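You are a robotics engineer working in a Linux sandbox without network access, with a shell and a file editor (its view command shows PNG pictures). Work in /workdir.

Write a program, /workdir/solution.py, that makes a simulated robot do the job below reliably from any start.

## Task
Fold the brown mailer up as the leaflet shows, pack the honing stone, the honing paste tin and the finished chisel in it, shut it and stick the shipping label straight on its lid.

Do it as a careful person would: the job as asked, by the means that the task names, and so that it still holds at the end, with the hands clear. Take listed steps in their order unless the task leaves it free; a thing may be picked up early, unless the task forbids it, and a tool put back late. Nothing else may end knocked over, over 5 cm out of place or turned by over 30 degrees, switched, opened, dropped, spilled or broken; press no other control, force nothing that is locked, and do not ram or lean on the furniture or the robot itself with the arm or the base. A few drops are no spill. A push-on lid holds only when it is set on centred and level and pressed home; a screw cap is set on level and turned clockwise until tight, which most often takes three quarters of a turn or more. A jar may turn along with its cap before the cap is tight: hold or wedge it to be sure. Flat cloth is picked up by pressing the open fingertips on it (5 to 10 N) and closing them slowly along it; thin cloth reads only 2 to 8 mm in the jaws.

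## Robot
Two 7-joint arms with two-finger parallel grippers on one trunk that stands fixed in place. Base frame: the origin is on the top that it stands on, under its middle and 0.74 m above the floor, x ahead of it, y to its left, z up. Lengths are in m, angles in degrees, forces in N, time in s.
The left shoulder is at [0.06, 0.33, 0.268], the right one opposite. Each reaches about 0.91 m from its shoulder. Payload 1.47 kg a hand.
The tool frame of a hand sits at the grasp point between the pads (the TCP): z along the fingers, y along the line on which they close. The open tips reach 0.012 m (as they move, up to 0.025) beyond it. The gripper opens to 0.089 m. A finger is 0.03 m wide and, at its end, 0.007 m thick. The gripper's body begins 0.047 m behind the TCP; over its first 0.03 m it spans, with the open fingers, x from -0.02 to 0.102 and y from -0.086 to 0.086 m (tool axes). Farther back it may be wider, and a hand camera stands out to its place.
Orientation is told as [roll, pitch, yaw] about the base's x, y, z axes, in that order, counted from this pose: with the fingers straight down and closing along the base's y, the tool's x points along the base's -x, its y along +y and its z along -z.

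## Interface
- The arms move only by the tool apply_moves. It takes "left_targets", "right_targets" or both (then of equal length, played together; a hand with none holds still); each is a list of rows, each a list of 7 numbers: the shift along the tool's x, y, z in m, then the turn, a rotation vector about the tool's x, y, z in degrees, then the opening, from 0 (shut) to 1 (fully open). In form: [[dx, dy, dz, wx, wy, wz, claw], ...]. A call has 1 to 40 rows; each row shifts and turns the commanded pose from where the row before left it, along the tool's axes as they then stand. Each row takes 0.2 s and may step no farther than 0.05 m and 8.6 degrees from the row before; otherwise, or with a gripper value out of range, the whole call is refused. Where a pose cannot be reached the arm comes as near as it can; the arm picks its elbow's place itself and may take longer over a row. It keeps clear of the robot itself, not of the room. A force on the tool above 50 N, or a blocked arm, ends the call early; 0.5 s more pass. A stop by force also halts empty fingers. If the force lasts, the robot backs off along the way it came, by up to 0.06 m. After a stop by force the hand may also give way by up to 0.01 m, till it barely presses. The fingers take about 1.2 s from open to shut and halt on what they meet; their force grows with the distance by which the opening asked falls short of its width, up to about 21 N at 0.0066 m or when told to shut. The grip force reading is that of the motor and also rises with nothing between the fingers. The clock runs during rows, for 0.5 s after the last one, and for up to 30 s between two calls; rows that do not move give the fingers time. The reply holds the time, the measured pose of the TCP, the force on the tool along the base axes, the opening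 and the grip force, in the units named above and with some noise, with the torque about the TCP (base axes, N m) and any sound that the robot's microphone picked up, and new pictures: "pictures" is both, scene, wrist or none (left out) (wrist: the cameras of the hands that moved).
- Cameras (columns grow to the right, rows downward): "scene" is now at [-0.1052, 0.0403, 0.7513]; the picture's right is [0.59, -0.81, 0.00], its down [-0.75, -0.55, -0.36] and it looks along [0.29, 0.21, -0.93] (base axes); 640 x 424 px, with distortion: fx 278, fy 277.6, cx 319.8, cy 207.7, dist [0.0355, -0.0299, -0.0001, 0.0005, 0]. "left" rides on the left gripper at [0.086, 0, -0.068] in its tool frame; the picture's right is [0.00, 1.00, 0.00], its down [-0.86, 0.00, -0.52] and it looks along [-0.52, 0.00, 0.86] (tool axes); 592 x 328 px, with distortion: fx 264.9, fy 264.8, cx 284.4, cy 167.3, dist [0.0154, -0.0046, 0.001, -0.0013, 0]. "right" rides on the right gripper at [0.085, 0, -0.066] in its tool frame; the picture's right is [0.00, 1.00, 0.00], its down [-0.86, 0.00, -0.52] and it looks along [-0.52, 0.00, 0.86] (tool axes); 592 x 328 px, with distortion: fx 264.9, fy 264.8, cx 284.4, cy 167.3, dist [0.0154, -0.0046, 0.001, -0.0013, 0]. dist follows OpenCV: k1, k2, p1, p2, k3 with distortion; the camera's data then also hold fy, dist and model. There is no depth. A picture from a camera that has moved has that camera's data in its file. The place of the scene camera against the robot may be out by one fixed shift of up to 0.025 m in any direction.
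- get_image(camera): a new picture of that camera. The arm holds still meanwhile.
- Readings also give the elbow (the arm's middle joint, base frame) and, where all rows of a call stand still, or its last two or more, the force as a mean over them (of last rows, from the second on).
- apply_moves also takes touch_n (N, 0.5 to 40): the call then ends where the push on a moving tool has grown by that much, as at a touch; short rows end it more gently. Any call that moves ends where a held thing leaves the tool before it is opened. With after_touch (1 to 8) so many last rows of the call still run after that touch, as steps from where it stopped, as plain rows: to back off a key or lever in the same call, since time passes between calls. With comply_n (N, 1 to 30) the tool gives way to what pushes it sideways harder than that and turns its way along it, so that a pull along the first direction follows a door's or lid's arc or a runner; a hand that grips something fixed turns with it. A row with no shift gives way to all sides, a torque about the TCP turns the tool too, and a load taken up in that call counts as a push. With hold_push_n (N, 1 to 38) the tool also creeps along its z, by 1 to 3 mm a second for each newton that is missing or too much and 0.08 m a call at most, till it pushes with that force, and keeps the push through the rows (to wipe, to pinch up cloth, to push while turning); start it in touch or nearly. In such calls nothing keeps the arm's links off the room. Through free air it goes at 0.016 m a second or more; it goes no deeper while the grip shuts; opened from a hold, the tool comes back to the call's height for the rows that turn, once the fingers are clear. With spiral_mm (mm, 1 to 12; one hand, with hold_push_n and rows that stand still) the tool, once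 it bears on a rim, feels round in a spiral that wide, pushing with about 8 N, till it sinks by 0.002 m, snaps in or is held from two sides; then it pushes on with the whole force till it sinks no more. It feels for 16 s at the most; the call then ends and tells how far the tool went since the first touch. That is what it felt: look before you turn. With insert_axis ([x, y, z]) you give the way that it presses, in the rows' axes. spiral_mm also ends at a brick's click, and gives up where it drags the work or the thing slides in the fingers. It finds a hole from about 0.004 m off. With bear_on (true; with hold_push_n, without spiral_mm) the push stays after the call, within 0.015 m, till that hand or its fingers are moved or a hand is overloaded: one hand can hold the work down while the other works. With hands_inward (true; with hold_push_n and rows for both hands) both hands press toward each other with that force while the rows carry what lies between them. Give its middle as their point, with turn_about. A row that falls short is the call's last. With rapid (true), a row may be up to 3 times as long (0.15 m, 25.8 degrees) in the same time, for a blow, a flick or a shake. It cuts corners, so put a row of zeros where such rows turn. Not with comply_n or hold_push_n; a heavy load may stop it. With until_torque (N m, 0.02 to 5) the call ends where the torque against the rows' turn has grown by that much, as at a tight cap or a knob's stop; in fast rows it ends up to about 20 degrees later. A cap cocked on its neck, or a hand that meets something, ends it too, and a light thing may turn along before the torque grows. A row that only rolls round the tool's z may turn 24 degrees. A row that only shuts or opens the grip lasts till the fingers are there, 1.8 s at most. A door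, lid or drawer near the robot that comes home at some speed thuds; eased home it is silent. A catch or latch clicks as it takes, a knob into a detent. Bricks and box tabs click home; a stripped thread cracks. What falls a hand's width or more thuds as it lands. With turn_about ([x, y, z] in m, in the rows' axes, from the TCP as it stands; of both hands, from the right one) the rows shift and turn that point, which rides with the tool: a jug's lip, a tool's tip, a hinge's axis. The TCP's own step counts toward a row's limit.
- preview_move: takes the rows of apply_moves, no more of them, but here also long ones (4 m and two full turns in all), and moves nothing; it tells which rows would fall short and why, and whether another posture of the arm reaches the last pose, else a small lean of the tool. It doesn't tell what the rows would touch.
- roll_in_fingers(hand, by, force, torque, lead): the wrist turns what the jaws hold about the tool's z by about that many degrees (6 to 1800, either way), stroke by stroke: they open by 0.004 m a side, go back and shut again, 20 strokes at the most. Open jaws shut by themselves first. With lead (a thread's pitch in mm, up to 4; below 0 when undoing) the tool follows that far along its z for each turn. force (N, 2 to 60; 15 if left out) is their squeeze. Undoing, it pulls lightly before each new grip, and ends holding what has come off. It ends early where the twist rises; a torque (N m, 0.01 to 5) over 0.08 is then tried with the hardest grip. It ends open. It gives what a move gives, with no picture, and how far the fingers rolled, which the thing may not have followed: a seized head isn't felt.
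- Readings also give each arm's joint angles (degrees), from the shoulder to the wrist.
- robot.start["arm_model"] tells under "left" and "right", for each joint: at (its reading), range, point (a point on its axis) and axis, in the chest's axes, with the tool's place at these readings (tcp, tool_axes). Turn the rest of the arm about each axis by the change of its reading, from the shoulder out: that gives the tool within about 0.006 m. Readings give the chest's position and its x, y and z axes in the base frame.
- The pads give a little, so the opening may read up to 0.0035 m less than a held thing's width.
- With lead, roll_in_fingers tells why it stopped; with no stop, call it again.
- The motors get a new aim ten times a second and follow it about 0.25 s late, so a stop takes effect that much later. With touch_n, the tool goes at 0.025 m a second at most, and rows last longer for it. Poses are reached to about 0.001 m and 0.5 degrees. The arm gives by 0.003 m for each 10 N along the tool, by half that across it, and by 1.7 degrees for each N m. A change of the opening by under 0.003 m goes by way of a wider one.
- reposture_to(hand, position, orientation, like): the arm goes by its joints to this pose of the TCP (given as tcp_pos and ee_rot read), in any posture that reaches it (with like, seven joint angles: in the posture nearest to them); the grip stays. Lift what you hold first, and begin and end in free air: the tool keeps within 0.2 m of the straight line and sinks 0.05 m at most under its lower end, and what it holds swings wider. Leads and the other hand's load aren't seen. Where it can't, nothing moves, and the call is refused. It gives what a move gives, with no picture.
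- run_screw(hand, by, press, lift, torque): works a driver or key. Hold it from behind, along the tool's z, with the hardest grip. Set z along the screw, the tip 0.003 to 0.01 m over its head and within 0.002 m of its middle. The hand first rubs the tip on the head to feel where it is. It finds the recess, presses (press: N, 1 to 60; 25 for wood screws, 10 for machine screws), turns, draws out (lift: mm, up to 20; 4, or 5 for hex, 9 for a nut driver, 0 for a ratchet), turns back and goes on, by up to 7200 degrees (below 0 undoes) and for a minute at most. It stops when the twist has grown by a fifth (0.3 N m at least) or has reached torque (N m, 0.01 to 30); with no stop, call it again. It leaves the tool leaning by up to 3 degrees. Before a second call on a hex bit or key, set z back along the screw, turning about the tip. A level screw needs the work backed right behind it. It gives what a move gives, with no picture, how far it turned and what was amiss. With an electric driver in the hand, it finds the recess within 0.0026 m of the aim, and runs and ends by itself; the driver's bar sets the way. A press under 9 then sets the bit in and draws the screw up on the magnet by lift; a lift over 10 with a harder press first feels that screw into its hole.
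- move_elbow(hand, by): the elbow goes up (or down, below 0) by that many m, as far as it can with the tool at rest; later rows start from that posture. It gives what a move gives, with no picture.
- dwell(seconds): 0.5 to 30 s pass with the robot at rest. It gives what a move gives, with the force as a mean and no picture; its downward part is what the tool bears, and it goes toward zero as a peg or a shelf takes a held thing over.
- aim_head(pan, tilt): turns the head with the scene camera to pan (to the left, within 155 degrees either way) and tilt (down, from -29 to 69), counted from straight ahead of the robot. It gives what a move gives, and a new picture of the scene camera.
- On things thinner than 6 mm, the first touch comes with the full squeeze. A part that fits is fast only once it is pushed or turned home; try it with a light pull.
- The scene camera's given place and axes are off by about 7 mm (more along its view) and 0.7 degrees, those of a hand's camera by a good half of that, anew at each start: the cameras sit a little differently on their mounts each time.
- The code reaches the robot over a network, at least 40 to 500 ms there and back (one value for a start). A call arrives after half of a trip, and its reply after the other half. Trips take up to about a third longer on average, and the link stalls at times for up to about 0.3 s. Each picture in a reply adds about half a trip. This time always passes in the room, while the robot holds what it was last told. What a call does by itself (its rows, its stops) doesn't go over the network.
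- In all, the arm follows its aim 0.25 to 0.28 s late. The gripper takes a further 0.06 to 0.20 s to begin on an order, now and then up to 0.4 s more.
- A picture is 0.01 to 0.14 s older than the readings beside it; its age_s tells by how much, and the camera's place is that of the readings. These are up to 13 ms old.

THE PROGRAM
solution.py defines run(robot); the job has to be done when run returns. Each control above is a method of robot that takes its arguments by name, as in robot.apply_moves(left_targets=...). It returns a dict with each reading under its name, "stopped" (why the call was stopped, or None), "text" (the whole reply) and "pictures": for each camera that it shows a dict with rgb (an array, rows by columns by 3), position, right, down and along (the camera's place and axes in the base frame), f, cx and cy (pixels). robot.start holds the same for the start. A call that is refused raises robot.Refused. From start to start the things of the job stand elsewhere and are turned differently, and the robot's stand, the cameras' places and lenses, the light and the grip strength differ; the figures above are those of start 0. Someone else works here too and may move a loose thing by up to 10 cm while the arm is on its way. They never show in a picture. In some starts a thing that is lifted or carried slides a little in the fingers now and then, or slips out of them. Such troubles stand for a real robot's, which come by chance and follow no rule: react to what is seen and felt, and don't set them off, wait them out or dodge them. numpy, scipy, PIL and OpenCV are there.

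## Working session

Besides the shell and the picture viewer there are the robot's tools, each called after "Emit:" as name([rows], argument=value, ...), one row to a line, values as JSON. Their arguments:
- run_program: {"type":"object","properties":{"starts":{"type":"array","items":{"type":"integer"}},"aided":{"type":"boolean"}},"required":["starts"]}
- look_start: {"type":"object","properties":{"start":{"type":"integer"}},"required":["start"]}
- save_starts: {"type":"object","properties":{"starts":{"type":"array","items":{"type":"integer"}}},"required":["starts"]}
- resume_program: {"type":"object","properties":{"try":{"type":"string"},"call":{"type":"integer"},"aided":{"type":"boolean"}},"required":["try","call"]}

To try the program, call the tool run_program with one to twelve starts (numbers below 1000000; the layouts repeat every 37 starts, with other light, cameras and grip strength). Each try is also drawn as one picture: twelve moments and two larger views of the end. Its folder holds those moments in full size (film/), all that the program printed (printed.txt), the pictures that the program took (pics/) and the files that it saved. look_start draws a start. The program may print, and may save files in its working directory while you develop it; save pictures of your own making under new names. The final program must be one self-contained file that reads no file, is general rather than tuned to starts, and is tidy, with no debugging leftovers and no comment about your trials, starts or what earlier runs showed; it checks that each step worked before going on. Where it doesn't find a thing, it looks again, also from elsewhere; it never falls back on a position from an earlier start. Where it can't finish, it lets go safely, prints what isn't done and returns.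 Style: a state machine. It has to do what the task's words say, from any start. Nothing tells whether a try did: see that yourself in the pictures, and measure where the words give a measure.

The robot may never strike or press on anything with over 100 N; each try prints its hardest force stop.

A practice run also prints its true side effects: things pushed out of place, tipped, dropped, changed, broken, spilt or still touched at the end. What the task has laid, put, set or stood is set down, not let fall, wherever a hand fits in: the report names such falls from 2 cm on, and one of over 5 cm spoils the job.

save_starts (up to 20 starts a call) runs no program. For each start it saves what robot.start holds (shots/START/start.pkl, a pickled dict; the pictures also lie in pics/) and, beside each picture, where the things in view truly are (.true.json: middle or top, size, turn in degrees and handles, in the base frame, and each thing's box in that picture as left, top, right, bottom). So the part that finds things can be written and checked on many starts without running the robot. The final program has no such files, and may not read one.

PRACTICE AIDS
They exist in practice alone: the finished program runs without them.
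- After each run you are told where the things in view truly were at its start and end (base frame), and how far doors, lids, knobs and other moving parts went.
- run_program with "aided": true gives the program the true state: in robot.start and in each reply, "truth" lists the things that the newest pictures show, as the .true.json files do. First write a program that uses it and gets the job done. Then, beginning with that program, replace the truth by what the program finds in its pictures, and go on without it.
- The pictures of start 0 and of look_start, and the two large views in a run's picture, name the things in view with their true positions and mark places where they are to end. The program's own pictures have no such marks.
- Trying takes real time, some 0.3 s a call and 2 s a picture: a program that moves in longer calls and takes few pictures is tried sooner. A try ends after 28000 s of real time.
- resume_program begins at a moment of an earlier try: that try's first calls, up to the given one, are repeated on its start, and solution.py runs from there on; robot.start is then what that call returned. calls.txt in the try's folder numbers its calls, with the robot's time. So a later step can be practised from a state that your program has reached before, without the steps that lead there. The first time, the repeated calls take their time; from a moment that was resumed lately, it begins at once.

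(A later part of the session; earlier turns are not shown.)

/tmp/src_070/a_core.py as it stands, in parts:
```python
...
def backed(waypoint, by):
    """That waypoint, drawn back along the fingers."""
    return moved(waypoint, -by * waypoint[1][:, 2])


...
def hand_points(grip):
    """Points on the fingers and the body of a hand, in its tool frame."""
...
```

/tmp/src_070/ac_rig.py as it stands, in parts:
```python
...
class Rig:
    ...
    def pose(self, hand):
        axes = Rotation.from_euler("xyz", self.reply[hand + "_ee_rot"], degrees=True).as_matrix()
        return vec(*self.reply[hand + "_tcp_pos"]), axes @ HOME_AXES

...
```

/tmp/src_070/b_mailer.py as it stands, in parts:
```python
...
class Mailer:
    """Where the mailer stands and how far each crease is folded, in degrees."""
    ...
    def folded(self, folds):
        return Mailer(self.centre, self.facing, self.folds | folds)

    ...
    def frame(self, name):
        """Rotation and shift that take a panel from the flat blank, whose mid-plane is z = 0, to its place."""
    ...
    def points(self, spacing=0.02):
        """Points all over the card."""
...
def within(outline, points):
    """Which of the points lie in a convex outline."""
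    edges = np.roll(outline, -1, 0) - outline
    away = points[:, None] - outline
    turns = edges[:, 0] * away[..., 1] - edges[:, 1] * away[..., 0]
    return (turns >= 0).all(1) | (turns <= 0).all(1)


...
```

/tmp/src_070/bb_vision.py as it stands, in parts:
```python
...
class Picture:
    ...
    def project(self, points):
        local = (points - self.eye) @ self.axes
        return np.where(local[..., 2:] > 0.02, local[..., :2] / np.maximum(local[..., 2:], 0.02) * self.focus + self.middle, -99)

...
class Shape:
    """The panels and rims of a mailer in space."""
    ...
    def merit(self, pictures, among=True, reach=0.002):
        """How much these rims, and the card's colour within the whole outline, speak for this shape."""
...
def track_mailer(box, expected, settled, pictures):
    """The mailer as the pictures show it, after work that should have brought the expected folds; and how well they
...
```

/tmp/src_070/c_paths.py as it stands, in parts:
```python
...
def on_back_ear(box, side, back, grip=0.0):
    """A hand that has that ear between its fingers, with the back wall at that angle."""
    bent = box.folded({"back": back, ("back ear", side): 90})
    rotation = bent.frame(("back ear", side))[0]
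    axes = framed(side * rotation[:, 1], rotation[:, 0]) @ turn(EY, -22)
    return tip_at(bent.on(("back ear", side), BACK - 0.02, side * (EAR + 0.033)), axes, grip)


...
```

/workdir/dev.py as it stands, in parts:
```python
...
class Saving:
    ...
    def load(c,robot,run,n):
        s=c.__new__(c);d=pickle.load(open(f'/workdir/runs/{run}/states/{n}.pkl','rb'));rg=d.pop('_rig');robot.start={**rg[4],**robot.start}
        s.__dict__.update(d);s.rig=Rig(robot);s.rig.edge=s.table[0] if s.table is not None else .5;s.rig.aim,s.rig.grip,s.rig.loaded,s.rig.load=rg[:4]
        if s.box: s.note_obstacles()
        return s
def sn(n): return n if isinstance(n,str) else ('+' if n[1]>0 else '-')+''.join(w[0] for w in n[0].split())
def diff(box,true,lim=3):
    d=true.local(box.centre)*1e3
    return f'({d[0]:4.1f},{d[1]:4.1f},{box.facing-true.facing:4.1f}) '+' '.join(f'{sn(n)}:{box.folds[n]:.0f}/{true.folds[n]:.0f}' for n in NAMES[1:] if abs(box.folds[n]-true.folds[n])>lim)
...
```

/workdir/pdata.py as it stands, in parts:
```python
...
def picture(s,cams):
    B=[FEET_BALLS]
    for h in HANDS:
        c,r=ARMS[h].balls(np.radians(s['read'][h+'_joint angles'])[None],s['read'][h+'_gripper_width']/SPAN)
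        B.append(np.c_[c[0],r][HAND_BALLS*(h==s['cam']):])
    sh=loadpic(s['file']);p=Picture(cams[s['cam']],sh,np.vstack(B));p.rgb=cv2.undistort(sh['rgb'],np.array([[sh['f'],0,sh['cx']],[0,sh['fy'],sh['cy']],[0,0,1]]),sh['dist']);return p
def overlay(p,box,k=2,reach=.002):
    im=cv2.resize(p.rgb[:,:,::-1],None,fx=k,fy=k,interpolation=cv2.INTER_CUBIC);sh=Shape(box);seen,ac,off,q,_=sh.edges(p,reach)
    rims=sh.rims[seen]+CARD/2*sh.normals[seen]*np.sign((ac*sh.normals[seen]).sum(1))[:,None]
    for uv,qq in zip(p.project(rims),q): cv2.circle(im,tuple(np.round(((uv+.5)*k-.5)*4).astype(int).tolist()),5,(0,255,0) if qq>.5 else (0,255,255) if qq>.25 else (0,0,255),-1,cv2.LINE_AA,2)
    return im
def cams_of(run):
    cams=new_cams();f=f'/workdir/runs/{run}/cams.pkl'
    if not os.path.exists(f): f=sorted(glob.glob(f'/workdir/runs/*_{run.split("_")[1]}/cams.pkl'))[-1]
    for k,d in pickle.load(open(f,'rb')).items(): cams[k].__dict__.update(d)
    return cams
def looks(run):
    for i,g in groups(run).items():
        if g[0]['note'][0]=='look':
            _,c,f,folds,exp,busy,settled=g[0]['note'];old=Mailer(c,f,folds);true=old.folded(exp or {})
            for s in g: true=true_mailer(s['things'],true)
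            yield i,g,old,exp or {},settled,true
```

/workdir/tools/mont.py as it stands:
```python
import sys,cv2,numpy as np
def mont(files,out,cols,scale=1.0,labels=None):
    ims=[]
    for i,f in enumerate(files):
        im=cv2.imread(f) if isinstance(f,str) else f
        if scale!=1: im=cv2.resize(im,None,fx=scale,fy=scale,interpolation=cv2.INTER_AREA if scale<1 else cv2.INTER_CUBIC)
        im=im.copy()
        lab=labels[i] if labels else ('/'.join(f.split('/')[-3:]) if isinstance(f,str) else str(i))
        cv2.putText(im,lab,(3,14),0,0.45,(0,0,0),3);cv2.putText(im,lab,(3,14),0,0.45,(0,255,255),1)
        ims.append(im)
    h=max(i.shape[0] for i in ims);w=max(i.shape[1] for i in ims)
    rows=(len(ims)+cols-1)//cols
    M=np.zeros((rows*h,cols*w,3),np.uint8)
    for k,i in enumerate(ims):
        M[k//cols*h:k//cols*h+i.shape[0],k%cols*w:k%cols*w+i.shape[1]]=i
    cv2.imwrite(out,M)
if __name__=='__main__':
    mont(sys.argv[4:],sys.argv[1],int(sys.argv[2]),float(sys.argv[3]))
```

```bash
cd /workdir; cat src/bb_vision.py
```

```text
# ---------------------------------------------------------------- pictures

TABLE_HUE = vec(-0.13, 0.05)        # a hue is (log red/green, log green/blue); the table's green sets the white balance
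FEET_BALLS = np.array([(x, y, z, 0.058) for x, y, top in ((-0.014, 0, 0.15), (0.06, 0.33, 0.3), (0.06, -0.33, 0.3))
                       for z in np.arange(0.02, top, 0.04)])


def ramp(values, low, high):
    return np.clip((values - low) / (high - low), 0, 1)


def closed(layer, size):
    """A layer without its narrow gaps, such as print."""
    return cv2.morphologyEx(layer.astype(np.float32), cv2.MORPH_CLOSE, np.ones((size, size), np.uint8))


def lookup(layer, pixels):
    """A layer's values between its pixels; nought outside it."""
    flat = np.clip(pixels, -9, 9999).astype(np.float32).reshape(-1, 2)
    rows = np.resize(flat, (len(flat) // 1024 + 1, 1024, 2))
    found = cv2.remap(layer, rows, None, cv2.INTER_LINEAR)
    return found.reshape(-1, *layer.shape[2:])[:len(flat)].reshape(*pixels.shape[:-1], *layer.shape[2:])


class Camera:
    """What has been learnt about one camera: its colour cast, and the shift and turn, in its own axes, by which it
    sits off its given place."""

    def __init__(self, shift_doubt, turn_doubt):
        self.cast, self.offset = None, np.zeros(6)
        self.doubt = np.r_[shift_doubt, np.full(3, np.radians(turn_doubt))]


class Picture:
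    """A picture without distortion or colour cast. Balls (centre, radius) tell where the robot may hide things."""

    def __init__(self, camera, shot, balls):
        self.camera, self.given = camera, (vec(*shot["position"]), np.array([shot["right"], shot["down"], shot["along"]]).T)
        self.focus, self.middle = vec(shot["f"], shot["fy"]), vec(shot["cx"], shot["cy"])
        lens = np.c_[np.vstack([np.diag(self.focus), (0, 0)]), np.r_[self.middle, 1]]
        rgb = cv2.GaussianBlur(cv2.undistort(shot["rgb"], lens, vec(*shot["dist"])).astype(np.float32), (0, 0), 0.6) + 4
        hue, self.light = np.log(rgb[..., :2] / rgb[..., 1:]), rgb.mean(2)
        lit = hue[self.light > 60][::7]
        if camera.cast is None:
            camera.cast = np.median(lit[np.argsort(lit @ (1, -0.5))[:len(lit) // 12]], 0) - TABLE_HUE
        for _ in range(2):
            table = lit[(np.abs(lit - camera.cast - TABLE_HUE) < (0.045, 0.06)).all(1)]
            if len(table) > 1500:
                camera.cast = np.median(table, 0) - TABLE_HUE
        self.hue = (hue - camera.cast).astype(np.float32)
        self.warmth = np.clip(self.hue[..., 0] + 0.5 * self.hue[..., 1], -0.1, 0.24)
        self.black = ramp(self.light, 62, 48) * ramp(np.abs(self.hue).sum(2), 0.3, 0.18)
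        self.layers = np.dstack([self.warmth, np.log(self.light), 1 - self.black])
        self.known = {}
        self.aim()
        self.robot = np.zeros_like(self.light)
        depths = (balls[:, :3] - self.eye) @ self.axes[:, 2]
        for k in np.argsort(-depths):
            if depths[k] > balls[k, 3] + 0.02:
                radius = self.focus[0] * balls[k, 3] * np.linalg.norm(balls[k, :3] - self.eye) / depths[k] ** 2
                cv2.circle(self.robot, self.project(balls[k, :3]).astype(int).tolist(), int(min(radius, 400)), 1 / depths[k], -1)

    def aim(self):
        position, axes = self.given
        self.eye = position + axes @ self.camera.offset[:3]
        self.axes = axes @ Rotation.from_rotvec(self.camera.offset[3:]).as_matrix()

    def project(self, points):
        local = (points - self.eye) @ self.axes
        return np.where(local[..., 2:] > 0.02, local[..., :2] / np.maximum(local[..., 2:], 0.02) * self.focus + self.middle, -99)

    def on_level(self, pixels, height):
        rays = np.c_[(pixels - self.middle) / self.focus, np.ones(len(pixels))] @ self.axes.T
        return self.eye + rays * (height - self.eye[2]) / np.minimum(rays[:, 2:], -0.01)

    def colour(self, name):
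        """How far each pixel has that colour, from 0 to 1."""
        red, green = self.hue[..., 0], self.hue[..., 1]
        if name in ("orange", "brown"):
            strong = ramp(red + green, 0.38, 0.5) if name == "orange" else ramp(red + green, 0.55, 0.43)
            return strong * ramp(red - 0.65 * green, 0.015, 0.042) * ramp(self.light, 25, 35)
        if name == "yellow":
            return ramp(green - red, 0.21, 0.3) * ramp(red, -0.12, -0.04) * ramp(self.light, 50, 70)
        if name == "green":
            return closed(ramp(red, -0.24, -0.33) * ramp(green, 0.08, 0.14) * ramp(self.light, 25, 35), 7)
        if name == "white":
            return closed(ramp(self.light, 135, 175) * ramp(np.abs(red + 0.03) + np.abs(green), 0.17, 0.12), 9)
        if name == "slate":
            return ramp(self.light, 125, 105) * ramp(green, -0.015, -0.05)
        if name == "feeder":
            return closed(np.maximum(self.colour("white") * (self.robot == 0), self.colour("slate")), 5)
        if name == "table":
            return ramp(red - 0.5 * green, -0.07, -0.11) * ramp(green, -0.04, 0)
        return ramp(self.warmth, 0.08, 0.18) * (1 - self.black)

    def evidence(self, name):
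        """Positive where the picture has that colour, nought where the robot hides it, else negative: less so on
        the card, which may hide it too."""
        if name not in self.known:
            against = (1 - self.black) * (1 - (0.9 if name == "card" else 1) * (self.robot > 0)) * (1 - 0.6 * self.colour("card"))
            colour = self.colour(name)
            self.known[name] = (colour - (1 - colour) * against).astype(np.float32)
        return self.known[name]

    def covered(self, name, points):
        """The evidence of a colour within the outline of these points, and the number of pixels in that outline."""
        pixels = self.project(points)
        low, high = np.clip([pixels.min(0) - 2, pixels.max(0) + 3], 0, self.light.shape[::-1]).astype(int)
        if (pixels == -99).any() or (high <= low).any():
            return 0.0, 1.0
        hull, mask = cv2.convexHull(((pixels - low) * 16).astype(np.int32)), np.zeros((high - low)[::-1], np.uint8)
        cv2.fillConvexPoly(mask, hull, 255, cv2.LINE_AA, 4)
        total = (mask * self.evidence(name)[low[1]:high[1], low[0]:high[0]]).sum() / 255
        return total, max(cv2.contourArea(hull) / 256, mask.sum() / 255, 1)

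    def shows(self, points):
        """Which points lie in the picture with nothing of the robot before them."""
        pixels = self.project(points)
        inside = ((pixels > 4) & (pixels < np.array(self.light.shape[::-1]) - 5)).all(-1)
        return inside & (lookup(self.robot, pixels) * ((points - self.eye) @ self.axes[:, 2] + 0.01) < 1)


# ---------------------------------------------------------------- fitting the mailer to its edges

NAMES = list(PANELS)
RIM_STEP = 0.008


def rim_samples():
    """Points all along the outline of each panel: their panel, place, and the direction out of the panel."""
    found = []
    for number, (*_, outline) in enumerate(PANELS.values()):
        for a, b in zip(outline, np.roll(outline, -1, 0)):
            out, count = unit((b - a)[::-1] * (1, -1)), round(np.linalg.norm(b - a) / RIM_STEP)
            out *= np.sign(out @ (a - outline.mean(0)))
            found += [(number, *(a + (b - a) * (k + 0.5) / count), 0, *out, 0) for k in range(count)]
    found = np.array(found)
    return found[:, 0].astype(int), found[:, 1:4], found[:, 4:]


def carried_by(name):
    return [] if name == "base" else [name] + carried_by(PANELS[name][0])


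RIM_PANEL, RIM_PLACE, RIM_OUT = rim_samples()
RIDES_ON = np.array([[crease in carried_by(name) for crease in NAMES[1:]] for name in NAMES])
CREASE_PLACE = np.array([PANELS[name][1] for name in NAMES[1:]])
CREASE_AXIS = np.array([np.cross(PANELS[name][2], UP) for name in NAMES[1:]])
CORNERS = np.array([np.pad(PANELS[name][3], ((0, 6 - len(PANELS[name][3])), (0, 0)), "edge") for name in NAMES])
FOLD_RANGES = {"front": (0, 110), "back": (0, 100), "lid": (-30, 100), "tuck": (0, 110), "front ear": (-48, 110),
               "back ear": (-24, 110), "outer": (0, 95), "top": (0, 100), "inner": (0, 110), "wing": (0, 110)}
FENCES = np.array([np.resize(spatial.ConvexHull(PANELS[name][3]).equations, (12, 3)) for name in NAMES])


class Shape:
    """The panels and rims of a mailer in space."""

    def __init__(self, box):
        self.box = box
        self.turns, self.shifts = (np.array(part) for part in zip(*(box.frame(name) for name in NAMES)))
        turns = self.turns[RIM_PANEL]
        self.rims = (turns @ RIM_PLACE[..., None])[..., 0] + self.shifts[RIM_PANEL]
        self.outs, self.normals = (turns @ RIM_OUT[..., None])[..., 0], turns[..., 2]

    def hides(self, eye, points, beyond):
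        """For each point and panel: whether the panel lies between the eye and a little beyond the point."""
        start, rays = ((eye - self.shifts)[:, None] @ self.turns), (points - eye) @ self.turns
        reach = -start[..., 2] / np.where(np.abs(rays[..., 2]) > 1e-9, rays[..., 2], 1e-9)
        hits = start[..., :2] + reach[..., None] * rays[..., :2]
        inside = (hits @ FENCES[..., :2].transpose(0, 2, 1) + FENCES[:, None, :, 2] < 0.0005).all(2)
        return (inside & (reach > 0) & (reach < 1 + beyond / np.linalg.norm(points - eye, axis=1))).T

    def edges(self, picture, reach, among=True):
        """Looks for each rim that the picture should show, up to reach metres to its sides. Gives the rims' numbers,
        the way across each, how far that way it was found, how well, and how closely that can be told."""
        rays = self.rims - picture.eye
        across = np.cross(np.cross(self.outs, self.normals), rays)
        across *= (np.sign((across * self.outs).sum(1)) / np.linalg.norm(across, axis=1))[:, None]
        rims = self.rims + CARD / 2 * self.normals * np.sign((across * self.normals).sum(1))[:, None]
        seen = np.flatnonzero(picture.shows(rims) & among)
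        hidden = self.hides(picture.eye, rims[seen] + 0.003 * across[seen], 0.008)
        hidden[np.arange(len(seen)), RIM_PANEL[seen]] = False
        seen = seen[~hidden.any(1)]
        pixels = picture.project(rims[seen])
        along = picture.project(rims[seen] + 1e-4 * np.cross(self.outs, self.normals)[seen]) - pixels
        along /= np.linalg.norm(along, axis=1, keepdims=True) + 1e-12
        normal = along[:, ::-1] * (1, -1)
        scale = ((picture.project(rims[seen] + 1e-4 * across[seen]) - pixels) * normal).sum(1) / 1e-4
        normal, scale = normal * np.sign(scale)[:, None], np.maximum(np.abs(scale), 50)
        parts, span = np.linspace(-1, 1, 21 if reach < 0.005 else 41), reach * scale + 1.2
        line = pixels[:, None] + (span[:, None] * parts)[..., None] * normal[:, None]
        inner, outer = (np.mean([lookup(picture.layers, line + (side * normal + aside * along)[:, None]) for aside in (-1.5, 0, 1.5)], 0)
                        for side in (-1.3, 1.3))
        outline = (inner[..., 0] - outer[..., 0]) / 0.2 * ramp(inner[..., 0], 0.05, 0.13)
        overlap = np.abs(inner[..., 1] - outer[..., 1]) / 0.5 * ramp(np.minimum(inner, outer)[..., 0], 0.08, 0.16)
        strength = np.maximum(outline, 0.7 * np.tanh(overlap / 0.7) - 0.1) * outer[..., 2]
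        best = (strength * (1 - 0.5 * parts ** 2)).argmax(1)
        quality = np.minimum(strength[np.arange(len(seen)), best], 1) - (inner[..., 0].max(1) < -0.03)
        open_view = np.minimum(inner, outer)[:, len(parts) // 2, 2] > 0.4
        return tuple(part[open_view] for part in (seen, across[seen], span * parts[best] / scale, quality, np.hypot(0.6 / scale, 0.0007)))

    def support(self, pictures, among=True, reach=0.002):
        """For each panel: how much its rims in the pictures speak for it, and how many of them should be seen."""
        votes = np.zeros((2, len(NAMES)))
        for picture in pictures:
            seen, _, _, quality, _ = self.edges(picture, reach, among)
            votes += [np.bincount(RIM_PANEL[seen], weights, len(NAMES)) for weights in (quality - 0.3, None)]
        return votes

    def merit(self, pictures, among=True, reach=0.002):
        """How much these rims, and the card's colour within the whole outline, speak for this shape."""
        total = self.support(pictures, among, reach)[0].sum()
        corners = CORNERS @ self.turns[..., :2].transpose(0, 2, 1) + self.shifts[:, None]
        for picture in pictures:
            mask = np.zeros(picture.light.shape, np.uint8)
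            for pixels in picture.project(corners):
                if (pixels != -99).all():
                    cv2.fillConvexPoly(mask, (pixels * 4).astype(np.int32), 1, shift=2)
            scale = np.linalg.norm(picture.eye - self.box.centre) / picture.focus[0] / 0.016
            total += cv2.mean(picture.evidence("card"), mask)[0] * cv2.countNonZero(mask) * scale ** 2
        return total

    def slopes(self, seen, across):
        """How far those rims move that way per unit of the mailer's place, heading and folds."""
        rims = self.rims[seen]
        pivots = (self.turns[1:] @ CREASE_PLACE[..., None])[..., 0] + self.shifts[1:]
        axes = (self.turns[1:] @ CREASE_AXIS[..., None])[..., 0]
        folds = (np.cross(axes, rims[:, None] - pivots) * across[:, None]).sum(2) * RIDES_ON[RIM_PANEL[seen]]
        return np.c_[across[:, :2], np.radians(np.c_[np.cross(rims - self.box.centre, across)[:, 2], folds])]


def fit_mailer(box, pictures, doubts, reaches=(0.012, 0.008, 0.005, 0.003, 0.002, 0.002), cameras=()):
    """The mailer that fits the edges in the pictures best and is near this one, by the doubt that is given for each fold.
    The cameras that are named are moved to fit as well."""
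    first = np.r_[box.centre[:2], box.facing, [box.folds[name] for name in NAMES[1:]], np.zeros(6 * len(cameras))]
    doubt = np.concatenate([(0.02, 0.02, 8), [doubts[name] for name in NAMES[1:]], *(camera.doubt for camera in cameras)])
    values, own = first.copy(), len(NAMES) + 2
    values[own:] = np.ravel([camera.offset for camera in cameras])
    for reach in reaches:
        shape, found = Shape(box), []
        for picture in pictures:
            seen, across, off, quality, noise = shape.edges(picture, reach)
            slopes = np.c_[shape.slopes(seen, across), np.zeros((len(seen), 6 * len(cameras)))]
            if cameras:
                at = own + 6 * cameras.index(picture.camera)
                slopes[:, at:at + 6] = -np.c_[across @ picture.axes, np.cross(shape.rims[seen] - picture.eye, across) @ picture.axes]
            found.append((slopes, off, np.maximum(quality - 0.1, 0), np.hypot(noise, 0.15 * reach)))
        slopes, off, quality, noise = (np.concatenate(part) for part in zip(*found))
        change = np.zeros(len(values))
        for _ in range(4):
            weights = 0.25 * quality / (noise ** 2 + 0.4 * (off - slopes @ change) ** 2)
            change = np.linalg.solve(slopes.T * weights @ slopes + np.diag(doubt ** -2.0),
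                                     slopes.T @ (weights * off) + (first - values) / doubt ** 2)
        values += change
        box = Mailer(values[:2], values[2], dict(zip(NAMES[1:], values[3:own])))
        for camera, offset in zip(cameras, values[own:].reshape(-1, 6)):
            camera.offset = offset.copy()
        for picture in pictures:
            picture.aim()
    return box


def other_folds(box, name):
    """The mailer with that crease at each angle that it can have, alone and with the next crease going along."""
    kind, side = (name, 0) if name in FOLD_RANGES else name
    angles = np.arange(*FOLD_RANGES[kind], {"back": 2.5, "lid": 3, "outer": 4}.get(kind, 6))
    found = [box.folded({name: angle}) for angle in angles]
    for crease, rate in {"back": [("lid", -1)], "top": [(("inner", side), 1)]}.get(kind, []):
        found += [box.folded({name: angle, crease: box.folds[crease] + rate * (angle - box.folds[name])}) for angle in angles[::2]]
    return found


def track_mailer(box, expected, settled, pictures):
    """The mailer as the pictures show it, after work that should have brought the expected folds; and how well they
    bear it out. Other folds are tried for those creases, and for any that the pictures speak against."""
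    def fitted(guess, loose):
        doubts = {name: 2 if name in settled else 8 if name in loose else 3 for name in NAMES}
        shape = Shape(fit_mailer(guess, pictures, doubts))
        return shape, shape.merit(pictures)

    shape, merit = fitted(box.folded(expected), expected)
    for _ in range(2):
        before, (votes, counts) = merit, shape.support(pictures)
        if votes.sum() < 0.1 * counts.sum():
            points, weights = template(shape.box, pictures[0].eye - shape.box.centre)
            pose = best_pose(points, weights, [(picture, picture.evidence("card")) for picture in pictures],
                             (*box.centre[:2], box.facing), (0.12, 0.12, 40), 0.03)[0]
            shape, merit = max((shape, merit), fitted(shape.box.moved(pose[:2], pose[2]), expected), key=lambda fit: fit[1])
            votes, counts = shape.support(pictures)
        for name, riders in zip(NAMES[1:], RIDES_ON.T):
            if name in expected or (name not in settled and votes[riders].sum() < 0.12 * (counts[riders].sum() - 8)):
                guess = max(other_folds(shape.box, name), key=lambda trial: Shape(trial).merit(pictures, riders[RIM_PANEL], 0.004))
                if abs(guess.folds[name] - shape.box.folds[name]) > 4:
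                    trial = fitted(guess, [*expected, name])
                    if trial[1] > merit + 4:
                        shape, merit = trial
                        votes, counts = shape.support(pictures)
        if merit == before:
            break
    return shape.box, votes.sum() / max(counts.sum(), 30)


def template(box, eye):
    """For best_pose: points on the card of a mailer at the origin, and counter-points just round it as seen from eye."""
    shape, points = Shape(box), box.points(0.03)
    around = np.vstack([shape.rims + 0.012 * way for way in (shape.outs, shape.normals, -shape.normals)])
    around = around[(around[:, 2] > 0) & ~np.any([shape.hides(eye, around + shift, 9).any(1) for shift in 0.005 * np.r_[np.eye(3), -np.eye(3)]], 0)]
    around = around[::len(around) // 120 + 1]
    return box.local(np.vstack([points, around])), np.r_[np.full(len(points), 1 / len(points)), np.full(len(around), -0.7 / len(around))]


def best_pose(points, weights, layers, guess, span, step):
    """The place and heading, within span of guess, at which weighted points gather most from layers: pairs of a
    picture and a layer of it. The search begins in steps of that many metres. Gives the pose and the mean gathered."""
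    size = np.linalg.norm(points[:, :2], axis=1).max()
    poses, span = vec(*guess)[None], vec(*span)
    while step > 0.0004:
        steps = vec(step, step, np.degrees(step / size))
        grid = np.stack(np.meshgrid(*(s * np.arange(-(w // s), w // s + 1) for w, s in zip(span + 1e-9, steps))), -1).reshape(-1, 3)
        poses = (poses[:, None] + grid).reshape(-1, 3)
        scores = np.zeros(len(poses))
        for picture, layer in layers:
            blur = max(0.7, 0.5 * step * picture.focus[0] / np.linalg.norm(picture.eye - vec(*guess[:2], 0)))
            layer = cv2.GaussianBlur(layer, (0, 0), blur)
            for at in range(0, len(poses), 2000):
                scores[at:at + 2000] += lookup(layer, picture.project(placed(points, poses[at:at + 2000]))) @ weights
        kept = np.argsort(-scores)[:max(2, len(poses) // 100)]
        poses, span, step = poses[kept], np.minimum(span, steps / 2), step / 2
    return poses[0], scores.max() / np.abs(weights).sum()


def rough_blank(pictures, guess=(0.3, 0, 0), span=(0.2, 0.5, 180), step=0.04):
    pose = best_pose(*template(Mailer((0, 0), 0), UP), [(picture, picture.evidence("card")) for picture in pictures], guess, span, step)[0]
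    return Mailer(pose[:2], pose[2])


def calibrated_blank(box, pictures):
    """Fits the flat blank and the cameras to each other; the first picture is the head's, whose place is known worst.
    Gives the blank and how well the pictures bear it out."""
    by_hands = rough_blank(pictures[1:], (*box.centre[:2], box.facing), (0.04, 0.04, 8), 0.02)
    by_head = rough_blank(pictures[:1], (*box.centre[:2], box.facing), (0.04, 0.04, 8), 0.02)
    pictures[0].camera.offset[:3] = (by_hands.centre - by_head.centre) @ pictures[0].axes
    pictures[0].aim()
    box = fit_mailer(by_hands, pictures, dict.fromkeys(NAMES, 0.01), (0.012, 0.012, 0.008, 0.005, 0.003, 0.002, 0.002, 0.002),
                     list(dict.fromkeys(picture.camera for picture in pictures)))
    votes, counts = Shape(box).support(pictures).sum(1)
    return box, votes / max(counts, 30)
```

```bash
cd /workdir; grep -n "^LOOK 66" -A60 runs/070_start34/log.txt | grep -v "get_image\|swing:" | sed "s/stops so far.*//; s/'[-+]\(back ear\|front ear\|outer\|top\|inner\)': [-0-9.]*,\? \?//g" | cut -c1-230 | head -36
```

```text
478:LOOK 66 3.0s (-2.3,-0.1,-0.4)  {'-w': 62, 'lid': 1}
481-#407 868s travel:160<go:44  l[378.7 270.2  90. ] F=[0.0, 0.6, 20.4] w=0.0 r[285.7 -22.1 150.7] F=[-0.2, 0.6, 0.0] w=36.9 {'+wall top': 81.7, '+lid wing': 86.4, '-lid wing': 61.1, 'front': 87.8, '-wall top': 79.6, }[([0.365, 0.
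482-#408 873s fold_wing:231<act:110  l[378.3 270.7  89.8] F=[-0.5, 1.8, 20.6] w=0.0 r[291.   77.3 152.3] F=[0.4, -0.9, -0.3] w=19.0 {'-lid wing': 157.4, '+wall top': 81.8, '+lid wing': 86.4, 'lid': -2.7, 'tuck flap': -1.2, '-wall 
483-#409 876s fold_wing:232<act:110  l[378.6 270.1  90.1] F=[-1.1, 0.6, 24.8] w=0.0 r[284.6 -11.5 150.7] F=[-0.2, -1.1, 1.0] w=46.6 {'+wall top': 81.9, '-lid wing': 83.9, '+lid wing': 86.4, 'front': 87.8, '-wall top': 79.6, }[([0.
484-#410 877s set_grip:128<let_go:20  l[378.6 270.1  90.1] F=[-2.0, 0.0, 24.6] w=0.0 r[284.7 -10.4 150.7] F=[-0.7, -1.1, 0.1] w=52.7 {'+wall top': 81.9, '-lid wing': 83.9, '+lid wing': 86.4, 'front': 87.8, '-wall top': 79.6, }[([0
485-#411 878s withdraw:135<let_go:22  l[378.6 269.9  90.1] F=[-0.6, 0.6, 20.9] w=0.0 r[283.  -37.3 167.8] F=[-0.5, 0.4, 1.4] w=52.7 {'+wall top': 82.0, '+lid wing': 86.4, '-lid wing': 83.9, 'front': 87.8, 'back': 83.9, 'lid': -5.7
490-LOOK 67 4.2s (-0.9, 0.7, 0.1)  {'-w': 70, 'lid': -3}
491-STEP ('fold_wing', -1) after call 415
495-LOOK 68 1.7s (-0.9, 0.7, 0.0)  {}
498-#421 892s travel:160<go:44  l[378.6 270.1  90.1] F=[-1.5, 0.4, 21.4] w=0.0 r[282.5 -17.9 150.2] F=[1.3, -0.4, 0.6] w=40.8 {'+wall top': 82.1, '+lid wing': 86.4, '-lid wing': 83.9, 'front': 87.8, '-wall top': 79.6, }[([0.365, 0
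499-#422 897s fold_wing:231<act:110  l[378.7 270.5  90.1] F=[-0.7, 1.0, 21.2] w=0.0 r[285.9  78.6 151.3] F=[-0.2, -0.9, 0.5] w=19.2 {'-lid wing': 158.3, '+wall top': 82.2, '+lid wing': 86.4, 'lid': -6.1, 'tuck flap': -1.2, '-wall 
500-#423 900s fold_wing:232<act:110  l[378.7 270.2  90.1] F=[-0.7, 0.7, 20.7] w=0.0 r[281.5  -7.8 150.2] F=[0.5, -0.3, -0.6] w=48.6 {'+wall top': 82.3, '-lid wing': 89.0, '+lid wing': 86.4, 'front': 87.8, '-wall top': 79.6, }[([0.
501-#424 901s set_grip:128<let_go:20  l[378.7 270.2  90.1] F=[0.4, 0.8, 21.4] w=0.0 r[281.5  -7.8 150. ] F=[-0.2, -0.1, 0.1] w=53.2 {'+wall top': 82.3, '-lid wing': 89.0, '+lid wing': 86.4, 'front': 87.8, '-wall top': 79.6, }[([0.
502-#425 902s withdraw:135<let_go:22  l[378.7 270.2  90.1] F=[-1.8, -0.2, 24.7] w=0.0 r[279.4 -31.9 166.1] F=[0.3, -1.0, -0.3] w=53.2 {'+wall top': 82.3, '+lid wing': 86.4, '-lid wing': 89.0, 'front': 87.8, 'back': 83.9, 'lid': -6
507-LOOK 69 4.0s (-0.9, 0.7, 0.1)  {'-w': 70, 'lid': -4}
508-STEP ('fold_wing', -1) after call 429
512-LOOK 70 1.8s (-0.9, 0.6, 0.0)  {}
515-#435 916s travel:160<go:44  l[378.8 270.2  90.1] F=[-0.1, 0.9, 20.4] w=0.0 r[281.5 -17.4 150.2] F=[0.9, 0.5, -0.1] w=41.1 {'+wall top': 82.4, '+lid wing': 86.3, '-lid wing': 89.0, 'front': 87.8, '-wall top': 79.6, }[([0.365, 0
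516-#436 921s fold_wing:231<act:110  l[378.8 270.5  90. ] F=[-0.6, 0.6, 21.2] w=0.0 r[284.9  78.8 150.7] F=[0.4, -0.8, -0.9] w=18.8 {'-lid wing': 159.1, '+wall top': 82.5, '+lid wing': 86.3, 'lid': -6.6, 'tuck flap': -1.2, '-wall 
517-#437 924s fold_wing:232<act:110  l[378.8 270.2  90.1] F=[-0.2, 0.0, 21.7] w=0.0 r[282.7  -6.6 149.5] F=[0.7, -0.1, 0.1] w=48.5 {'+wall top': 82.5, '-lid wing': 92.0, '+lid wing': 86.3, '-wall top': 79.6, 'front': 87.8, }[([0.3
518-#438 925s set_grip:128<let_go:20  l[378.8 270.2  90.1] F=[-0.9, 0.6, 21.8] w=0.0 r[282.7  -6.5 149.5] F=[0.0, -0.1, 0.5] w=53.7 {'+wall top': 82.5, '-lid wing': 92.0, '+lid wing': 86.3, '-wall top': 79.6, 'front': 87.8, }[([0.
519-#439 926s withdraw:135<let_go:22  l[378.8 270.3  90.1] F=[1.0, 0.3, 20.2] w=0.0 r[279.7 -31.4 165.3] F=[-0.5, -0.6, -0.2] w=53.7 {'+wall top': 82.5, '+lid wing': 86.3, '-lid wing': 92.0, 'front': 87.8, 'back': 83.9, 'lid': -6.
524-LOOK 71 3.8s (-0.9, 0.5, 0.1)  {'-w': 70, 'lid': -3}
525-STEP ('fold_wing', -1) after call 443
529-LOOK 72 1.7s (-0.9, 0.4, 0.1)  {}
532-#449 940s travel:160<go:44  l[378.8 270.2  90.1] F=[-0.1, 0.9, 20.8] w=0.0 r[281.6 -17.7 149.9] F=[0.4, -0.2, -0.2] w=40.2 {'+wall top': 82.6, '+lid wing': 86.3, '-lid wing': 92.0, 'front': 87.8, '-wall top': 79.6, }[([0.365, 
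533-#450 945s fold_wing:231<act:110  l[378.8 270.4  90. ] F=[-0.2, 0.0, 20.7] w=0.0 r[285.1  77.5 150.8] F=[-1.1, 0.3, 0.4] w=19.4 {'-lid wing': 157.9, '+wall top': 82.7, '+lid wing': 86.3, 'lid': -6.5, 'tuck flap': -1.1, '-wall t
534-#451 948s fold_wing:232<act:110  l[378.8 270.2  90.1] F=[-0.7, 0.3, 21.2] w=0.0 r[281.5  -7.  150.9] F=[-0.1, -0.2, -0.7] w=48.5 {'+wall top': 82.7, '-lid wing': 93.0, '+lid wing': 86.3, 'front': 87.8, '-wall top': 79.7, }[([0
535-#452 949s set_grip:128<let_go:20  l[378.8 270.2  90.1] F=[0.0, 0.1, 21.3] w=0.0 r[281.4  -6.2 150.6] F=[0.5, -0.7, -0.3] w=53.5 {'+wall top': 82.7, '-lid wing': 93.0, '+lid wing': 86.3, '-wall top': 79.7, 'front': 87.8, }[([0.
536-#453 950s withdraw:135<let_go:22  l[378.8 270.2  90.1] F=[0.1, 1.1, 19.7] w=0.0 r[277.9 -30.8 166.9] F=[-0.5, -0.5, -0.5] w=53.5 {'+wall top': 82.8, '+lid wing': 86.3, '-lid wing': 93.0, 'front': 87.8, 'back': 83.9, 'lid': -6.
```

```bash
cd /workdir; grep -n "STEP ('pack', 'finished chisel')" -m1 -A22 runs/070_start6/log.txt | grep -v "get_image" | sed "s/{.*//" | cut -c1-200; tail -n 3 runs/070_start6/calls.txt; grep -n -i "refus" runs/070_start6/calls.txt | head -3; for s in 2 6 20 34; do cat runs/070_start$s/printed.txt | cut -c1-30; done
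```

```text
580:STEP ('pack', 'finished chisel') after call 493
581-#494 807s withdraw:135<let_go:22  r[ 344.4 -195.   135.6] F=[0.0, 0.6, 0.7] w=26.4 
582-#495 809s swing:167<travel:158 reposture_to r[ 414.6 -325.5  308.2] F=[0.0, 0.0, 0.1] w=26.4 
583-#496 814s swing:167<travel:158 reposture_to r[ 157.4 -493.9   78.1] F=[-0.2, -0.1, 0.3] w=26.4 
584-#497 816s travel:160<go:44  r[ 157.4 -493.8   78.2] F=[-0.1, 0.1, -0.1] w=48.3 
586-SPOT 73 finished chisel True   [ 0.177 -0.487  0.   ] 21 ('err', array([ -0.,   0., -10.]), 0, 0)
587-#499 817s take:120<shift_aside:172  r[ 162.2 -491.6   56.3] F=[-0.3, -0.1, 0.4] w=48.3 
588-#500 818s take:121<shift_aside:172  r[ 161.9 -492.2   32.2] F=[0.1, 0.3, -0.4] w=48.3 
589-#501 820s set_grip:128<take:123  r[ 162.  -492.2   32.3] F=[-0.5, 0.2, 0.1] w=24.0 
590-#502 821s take:129<shift_aside:172  r[ 162.9 -492.5   68.5] F=[0.4, 0.6, -0.3] w=24.0 
591-#504 825s swing:167<travel:158 reposture_to l[371.9 560.  305.4] F=[0.1, -0.1, 0.5] w=0.2 
592-WHERE ['pack:184', 'shift_aside:173', 'go:49', 'travel:158', 'swing:170'] 
593-trouble: the right arm refused a move: it found no way there; nothing moved
594-#506 827s swing:167<travel:158 reposture_to r[ 162.2 -492.8   68.4] F=[-0.4, 0.1, -0.5] w=24.0 
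596-SLIP 74 finished chisel [-1.   0.   0.5] 0.2 True ('true', array([1.7, 0.4, 0. ]), 0, 21.0)
597-#508 830s lower:141<set_down:151  r[ 161.1 -491.8   32.4] F=[0.5, -0.6, 0.9] w=24.0 
598-#509 831s set_grip:128<set_down:154  r[ 161.1 -491.8   32.3] F=[0.4, -0.5, 0.6] w=49.3 
599-#510 832s set_down:158<put_back:166  r[ 161.9 -492.    73.7] F=[0.0, 0.3, -0.3] w=49.3 
600-#511 833s withdraw:135<let_go:22  r[ 171.7 -489.4   90.4] F=[0.6, 0.1, -0.2] w=49.3 
601-#512 836s swing:167<travel:158 reposture_to l[414.5  -7.7 306.7] F=[-0.5, 0.1, 0.5] w=0.2 
602-#513 839s swing:167<travel:158 reposture_to r[ 414.5 -325.8  307.4] F=[-0.1, 0.2, -0.2] w=49.3 
566 927.6 s get_image
567 927.8 s get_image
568 928.0 s get_image
calls 557 cpu 247 
calls 576 cpu 291 trouble: the
calls 617 cpu 293 trouble: a m
calls 674 cpu 496 trouble: a m
```

```bash
cd /workdir; cat pdata.py | head -50; cat tools/pic.py; python tools/pic.py 070_start34:67
```

```text
"""loads the pictures of a run with their truth, grouped by snap"""
import sys;sys.path.insert(0,'/workdir')
from dev import *
import json
def loadpic(path):
    d=json.load(open(path[:-4]+'.json'))
    for k in ('position','right','down','along','dist'): d[k]=np.array(d[k],float)
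    d['rgb']=cv2.imread(path)[:,:,::-1].copy();d['path']=path
    return d
def groups(run):
    S=pickle.load(open(f'/workdir/runs/{run}/shots.pkl','rb'));files=sorted(glob.glob(f'/workdir/runs/{run}/pics/*.png'),key=lambda f:(int(os.path.basename(f).split('_')[0]),f))
    files=files[-len(S):];G={}
    for (n,cam,read,things,note,g),f in zip(S,files):
        assert cam in f,(cam,f)
        G.setdefault(g,[]).append(dict(n=n,cam=cam,read=read,things=things,note=note,file=f))
    return G
START=pickle.load(open('/workdir/shots/33/start.pkl','rb'));ARMS={h:Arm(h,START) for h in HANDS}
def new_cams(): return {'scene':Camera((.015,.015,.017),.7),**{h:Camera((.003,.003,.005),.4) for h in HANDS}}
def picture(s,cams):
    B=[FEET_BALLS]
    for h in HANDS:
        c,r=ARMS[h].balls(np.radians(s['read'][h+'_joint angles'])[None],s['read'][h+'_gripper_width']/SPAN)
        B.append(np.c_[c[0],r][HAND_BALLS*(h==s['cam']):])
    sh=loadpic(s['file']);p=Picture(cams[s['cam']],sh,np.vstack(B));p.rgb=cv2.undistort(sh['rgb'],np.array([[sh['f'],0,sh['cx']],[0,sh['fy'],sh['cy']],[0,0,1]]),sh['dist']);return p
def overlay(p,box,k=2,reach=.002):
    im=cv2.resize(p.rgb[:,:,::-1],None,fx=k,fy=k,interpolation=cv2.INTER_CUBIC);sh=Shape(box);seen,ac,off,q,_=sh.edges(p,reach)
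    rims=sh.rims[seen]+CARD/2*sh.normals[seen]*np.sign((ac*sh.normals[seen]).sum(1))[:,None]
    for uv,qq in zip(p.project(rims),q): cv2.circle(im,tuple(np.round(((uv+.5)*k-.5)*4).astype(int).tolist()),5,(0,255,0) if qq>.5 else (0,255,255) if qq>.25 else (0,0,255),-1,cv2.LINE_AA,2)
    return im
def cams_of(run):
    cams=new_cams();f=f'/workdir/runs/{run}/cams.pkl'
    if not os.path.exists(f): f=sorted(glob.glob(f'/workdir/runs/*_{run.split("_")[1]}/cams.pkl'))[-1]
    for k,d in pickle.load(open(f,'rb')).items(): cams[k].__dict__.update(d)
    return cams
def looks(run):
    for i,g in groups(run).items():
        if g[0]['note'][0]=='look':
            _,c,f,folds,exp,busy,settled=g[0]['note'];old=Mailer(c,f,folds);true=old.folded(exp or {})
            for s in g: true=true_mailer(s['things'],true)
            yield i,g,old,exp or {},settled,true
"""pic.py RUN:group[:cam] ... -> v/a.png"""
import sys;sys.path.insert(0,'/workdir');sys.path.insert(0,'/workdir/tools')
import pickle,glob,os
from mont import mont
F=[];L=[]
for a in sys.argv[1:]:
    run,g,*c=a.split(':');S=pickle.load(open(f'/workdir/runs/{run}/shots.pkl','rb'));files=sorted(glob.glob(f'/workdir/runs/{run}/pics/*.png'),key=lambda f:(int(os.path.basename(f).split('_')[0]),f))[-len(S):]
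    for s,f in zip(S,files):
        if s[5]==int(g) and (not c or s[1][0] in c[0]): F.append(f);L.append(f'{run} g{g} {s[1]} #{s[0]}')
mont(F,'/workdir/v/a.png',int(os.environ.get('C',3)),float(os.environ.get('S',.7)),L)
```

```bash
cd /workdir; cat > tools/ov.py <<'EOF'
"""ov.py RUN group [t]: overlay of the tracked (or true) mailer, cropped -> v/a.png"""
import sys;sys.path.insert(0,'/workdir')
from pdata import *
run,gi=sys.argv[1],int(sys.argv[2]);cams=cams_of(run)
for i,g,old,exp,settled,true in looks(run):
    if i==gi:
        P=[picture(s,cams) for s in g];box,sup=track_mailer(old.folded(settled),exp,settled.keys()-exp.keys(),P)
        T=true.folded(eval(sys.argv[3])) if len(sys.argv)>3 else true
        print(diff(box,T),sup,Shape(box).merit(P),Shape(T).merit(P));rows=[]
        for b in (box,T):
            ims=[]
            for p in P:
                im=overlay(p,b);uv=p.project(box.points());uv=uv[(uv!=-99).all(1)]*2;c=np.clip(((uv.min(0)+uv.max(0))/2).astype(int),200,np.array(im.shape[1::-1])-200);ims.append(im[c[1]-200:c[1]+200,c[0]-200:c[0]+200])
            rows.append(np.hstack(ims))
        cv2.imwrite('/workdir/v/a.png',np.vstack(rows))
EOF
python tools/ov.py 070_start34 67 "{('wing',-1):84}"
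```

```text
(-0.9, 0.7, 0.1) -fe:87/90 -w:70/84 0.3434610450991763 906.374897621145 900.1260584572922
```

View /workdir/v/a.png

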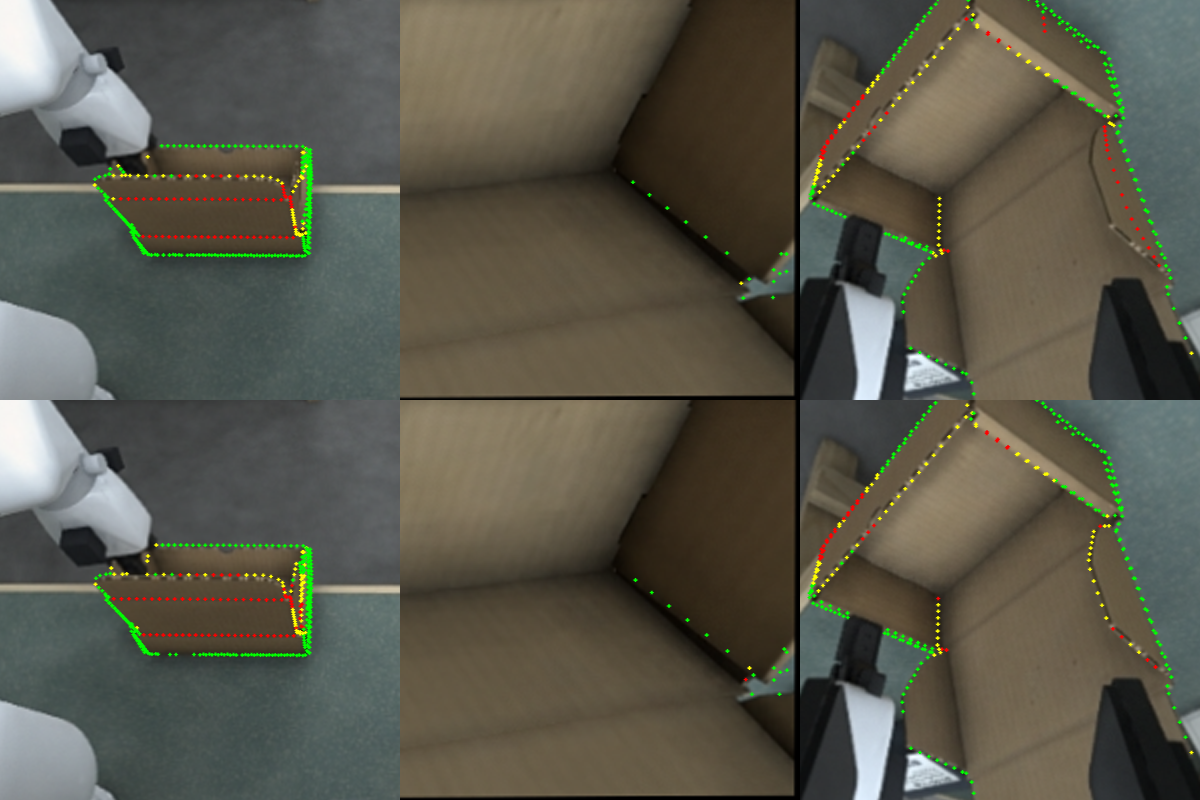

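```bash
cd /workdir; cat tools/st.py; cat > /tmp/t2.py <<'EOF'
import sys;sys.path.insert(0,'/workdir')
from dev import *
def dist(box,pose,names):
    P=pose[0]+hand_points(pose[2])@pose[1].T;o={}
    for n in names:
        R,s=box.frame(n);L=(P-s)@R;ins=within(PANELS[n][3],L[:,:2])
        if ins.any(): k=L[ins,2].argmin();o[sn(n)]=(round(L[ins,2][k]*1e3-1.5,1),(hand_points(pose[2])[ins][k]*1e3).round().tolist())
    return o
for back,lid in((50.8,10.4),(47,14),(84,14)):
  box=Mailer((0,0),0,EARS_IN|{'back':back,'lid':lid})
  for est in (back,back-5):
    g=on_back_ear(box,-1,est,.33)
    print(back,lid,est,[dist(box,backed(g,b),['lid',('wing',-1),'tuck']) for b in (.04,0)])
R=pickle.load(open('/workdir/runs/070_start6/rec.pkl','rb'))
k=[i for i,r in enumerate(R) if r[0]=='reposture_to'];print([(i,np.round(R[i][2]['right_joint angles'])) for i in range(500,504)])
EOF
python /tmp/t2.py; sed -n 500,506p runs/070_start6/calls.txt; grep "STEP\|SPOT 7 " runs/070_start6/log.txt | cut -c1-100 | head -9
```

```text
"""state(run,n): a Job as it stood, without a robot"""
import sys;sys.path.insert(0,'/workdir')
from dev import *
class NoRobot:
    class Refused(Exception): pass
    n=0
def state(run,n):
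    r=NoRobot();r.start={};return Checked.load(r,run,n)
50.8 10.4 50.8 [{'lid': (np.float64(14.2), [-55.0, -18.0, -81.0]), '-w': (np.float64(33.6), [-28.0, 0.0, -46.0]), 'tuck': (np.float64(15.7), [-55.0, -18.0, -88.0])}, {'lid': (np.float64(6.2), [-55.0, -9.0, -81.0]), '-w': (np.float64(6.2), [-55.0, 0.0, -81.0]), 'tuck': (np.float64(43.3), [-28.0, -26.0, -134.0])}]
50.8 10.4 45.8 [{'lid': (np.float64(-1.4), [-55.0, -18.0, -81.0]), '-w': (np.float64(21.4), [-28.0, 0.0, -46.0]), 'tuck': (np.float64(-0.6), [-55.0, -18.0, -88.0])}, {'lid': (np.float64(-6.0), [-55.0, -9.0, -81.0]), '-w': (np.float64(-6.0), [-55.0, 0.0, -81.0]), 'tuck': (np.float64(26.9), [-28.0, -52.0, -134.0])}]
47 14 47 [{'lid': (np.float64(15.1), [-47.0, -18.0, -81.0]), '-w': (np.float64(28.7), [-28.0, 0.0, -46.0]), 'tuck': (np.float64(6.8), [-55.0, -18.0, -81.0])}, {'lid': (np.float64(1.3), [-55.0, -18.0, -81.0]), '-w': (np.float64(1.3), [-55.0, 0.0, -81.0]), 'tuck': (np.float64(35.4), [-28.0, -26.0, -134.0])}]
47 14 42 [{'lid': (np.float64(-8.8), [-55.0, -18.0, -81.0]), '-w': (np.float64(16.3), [-28.0, 26.0, -46.0]), 'tuck': (np.float64(-8.4), [-55.0, -18.0, -88.0])}, {'lid': (np.float64(-10.9), [-55.0, -18.0, -81.0]), '-w': (np.float64(-10.9), [-55.0, 0.0, -81.0]), 'tuck': (np.float64(18.9), [-28.0, -26.0, -134.0])}]
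84 14 84 [{'lid': (np.float64(15.1), [-47.0, -9.0, -81.0]), '-w': (np.float64(28.7), [-28.0, 26.0, -46.0]), 'tuck': (np.float64(6.8), [-55.0, -18.0, -81.0])}, {'lid': (np.float64(1.3), [-55.0, -9.0, -81.0]), '-w': (np.float64(1.3), [-55.0, 0.0, -81.0]), 'tuck': (np.float64(35.4), [-28.0, -52.0, -134.0])}]
84 14 79 [{'lid': (np.float64(-8.8), [-55.0, -9.0, -81.0]), '-w': (np.float64(16.3), [-28.0, 26.0, -46.0]), 'tuck': (np.float64(-8.4), [-55.0, -18.0, -88.0])}, {'lid': (np.float64(-10.9), [-55.0, -18.0, -81.0]), '-w': (np.float64(-10.9), [-55.0, 18.0, -81.0]), 'tuck': (np.float64(18.9), [-28.0, -52.0, -134.0])}]
[(500, array([-38., -14.,   3., 171., -34.,  46., 153.])), (501, array([-38., -14.,   3., 171., -34.,  46., 153.])), (502, array([-36., -24.,   3., 171., -28.,  55., 146.])), (503, array([-36., -24.,   3., 171., -28.,  55., 146.]))]
500 818.4 s apply_moves
501 820.0 s apply_moves
502 820.8 s apply_moves
503 825.1 s reposture_to
504 826.9 s reposture_to
505 827.0 s get_image
506 829.7 s apply_moves
STEP ('survey',) after call 0
SPOT 7 honing stone True   [ 0.104 -0.613  0.   ] 51 ('err', array([-1.,  0., -9.]), 1, 0)
SPOT 7 honing paste tin True   [ 0.302 -0.721  0.   ] 4 ('err', array([-2.,  0., -9.]), 8, 0)
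SPOT 7 finished chisel True   [ 0.173 -0.488  0.   ] 382 ('err', array([ -4.,  -1., -10.]), 1, 0)
SPOT 7 feeder True   [0.211 0.19  0.075] 2 ('err', array([-2., -1.,  0.]), 0, 0)
STEP ('raise_front_wall',) after call 25
STEP ('start_back_wall',) after call 62
STEP ('crease_front_wall',) after call 86
STEP ('raise_back_wall',) after call 129
```

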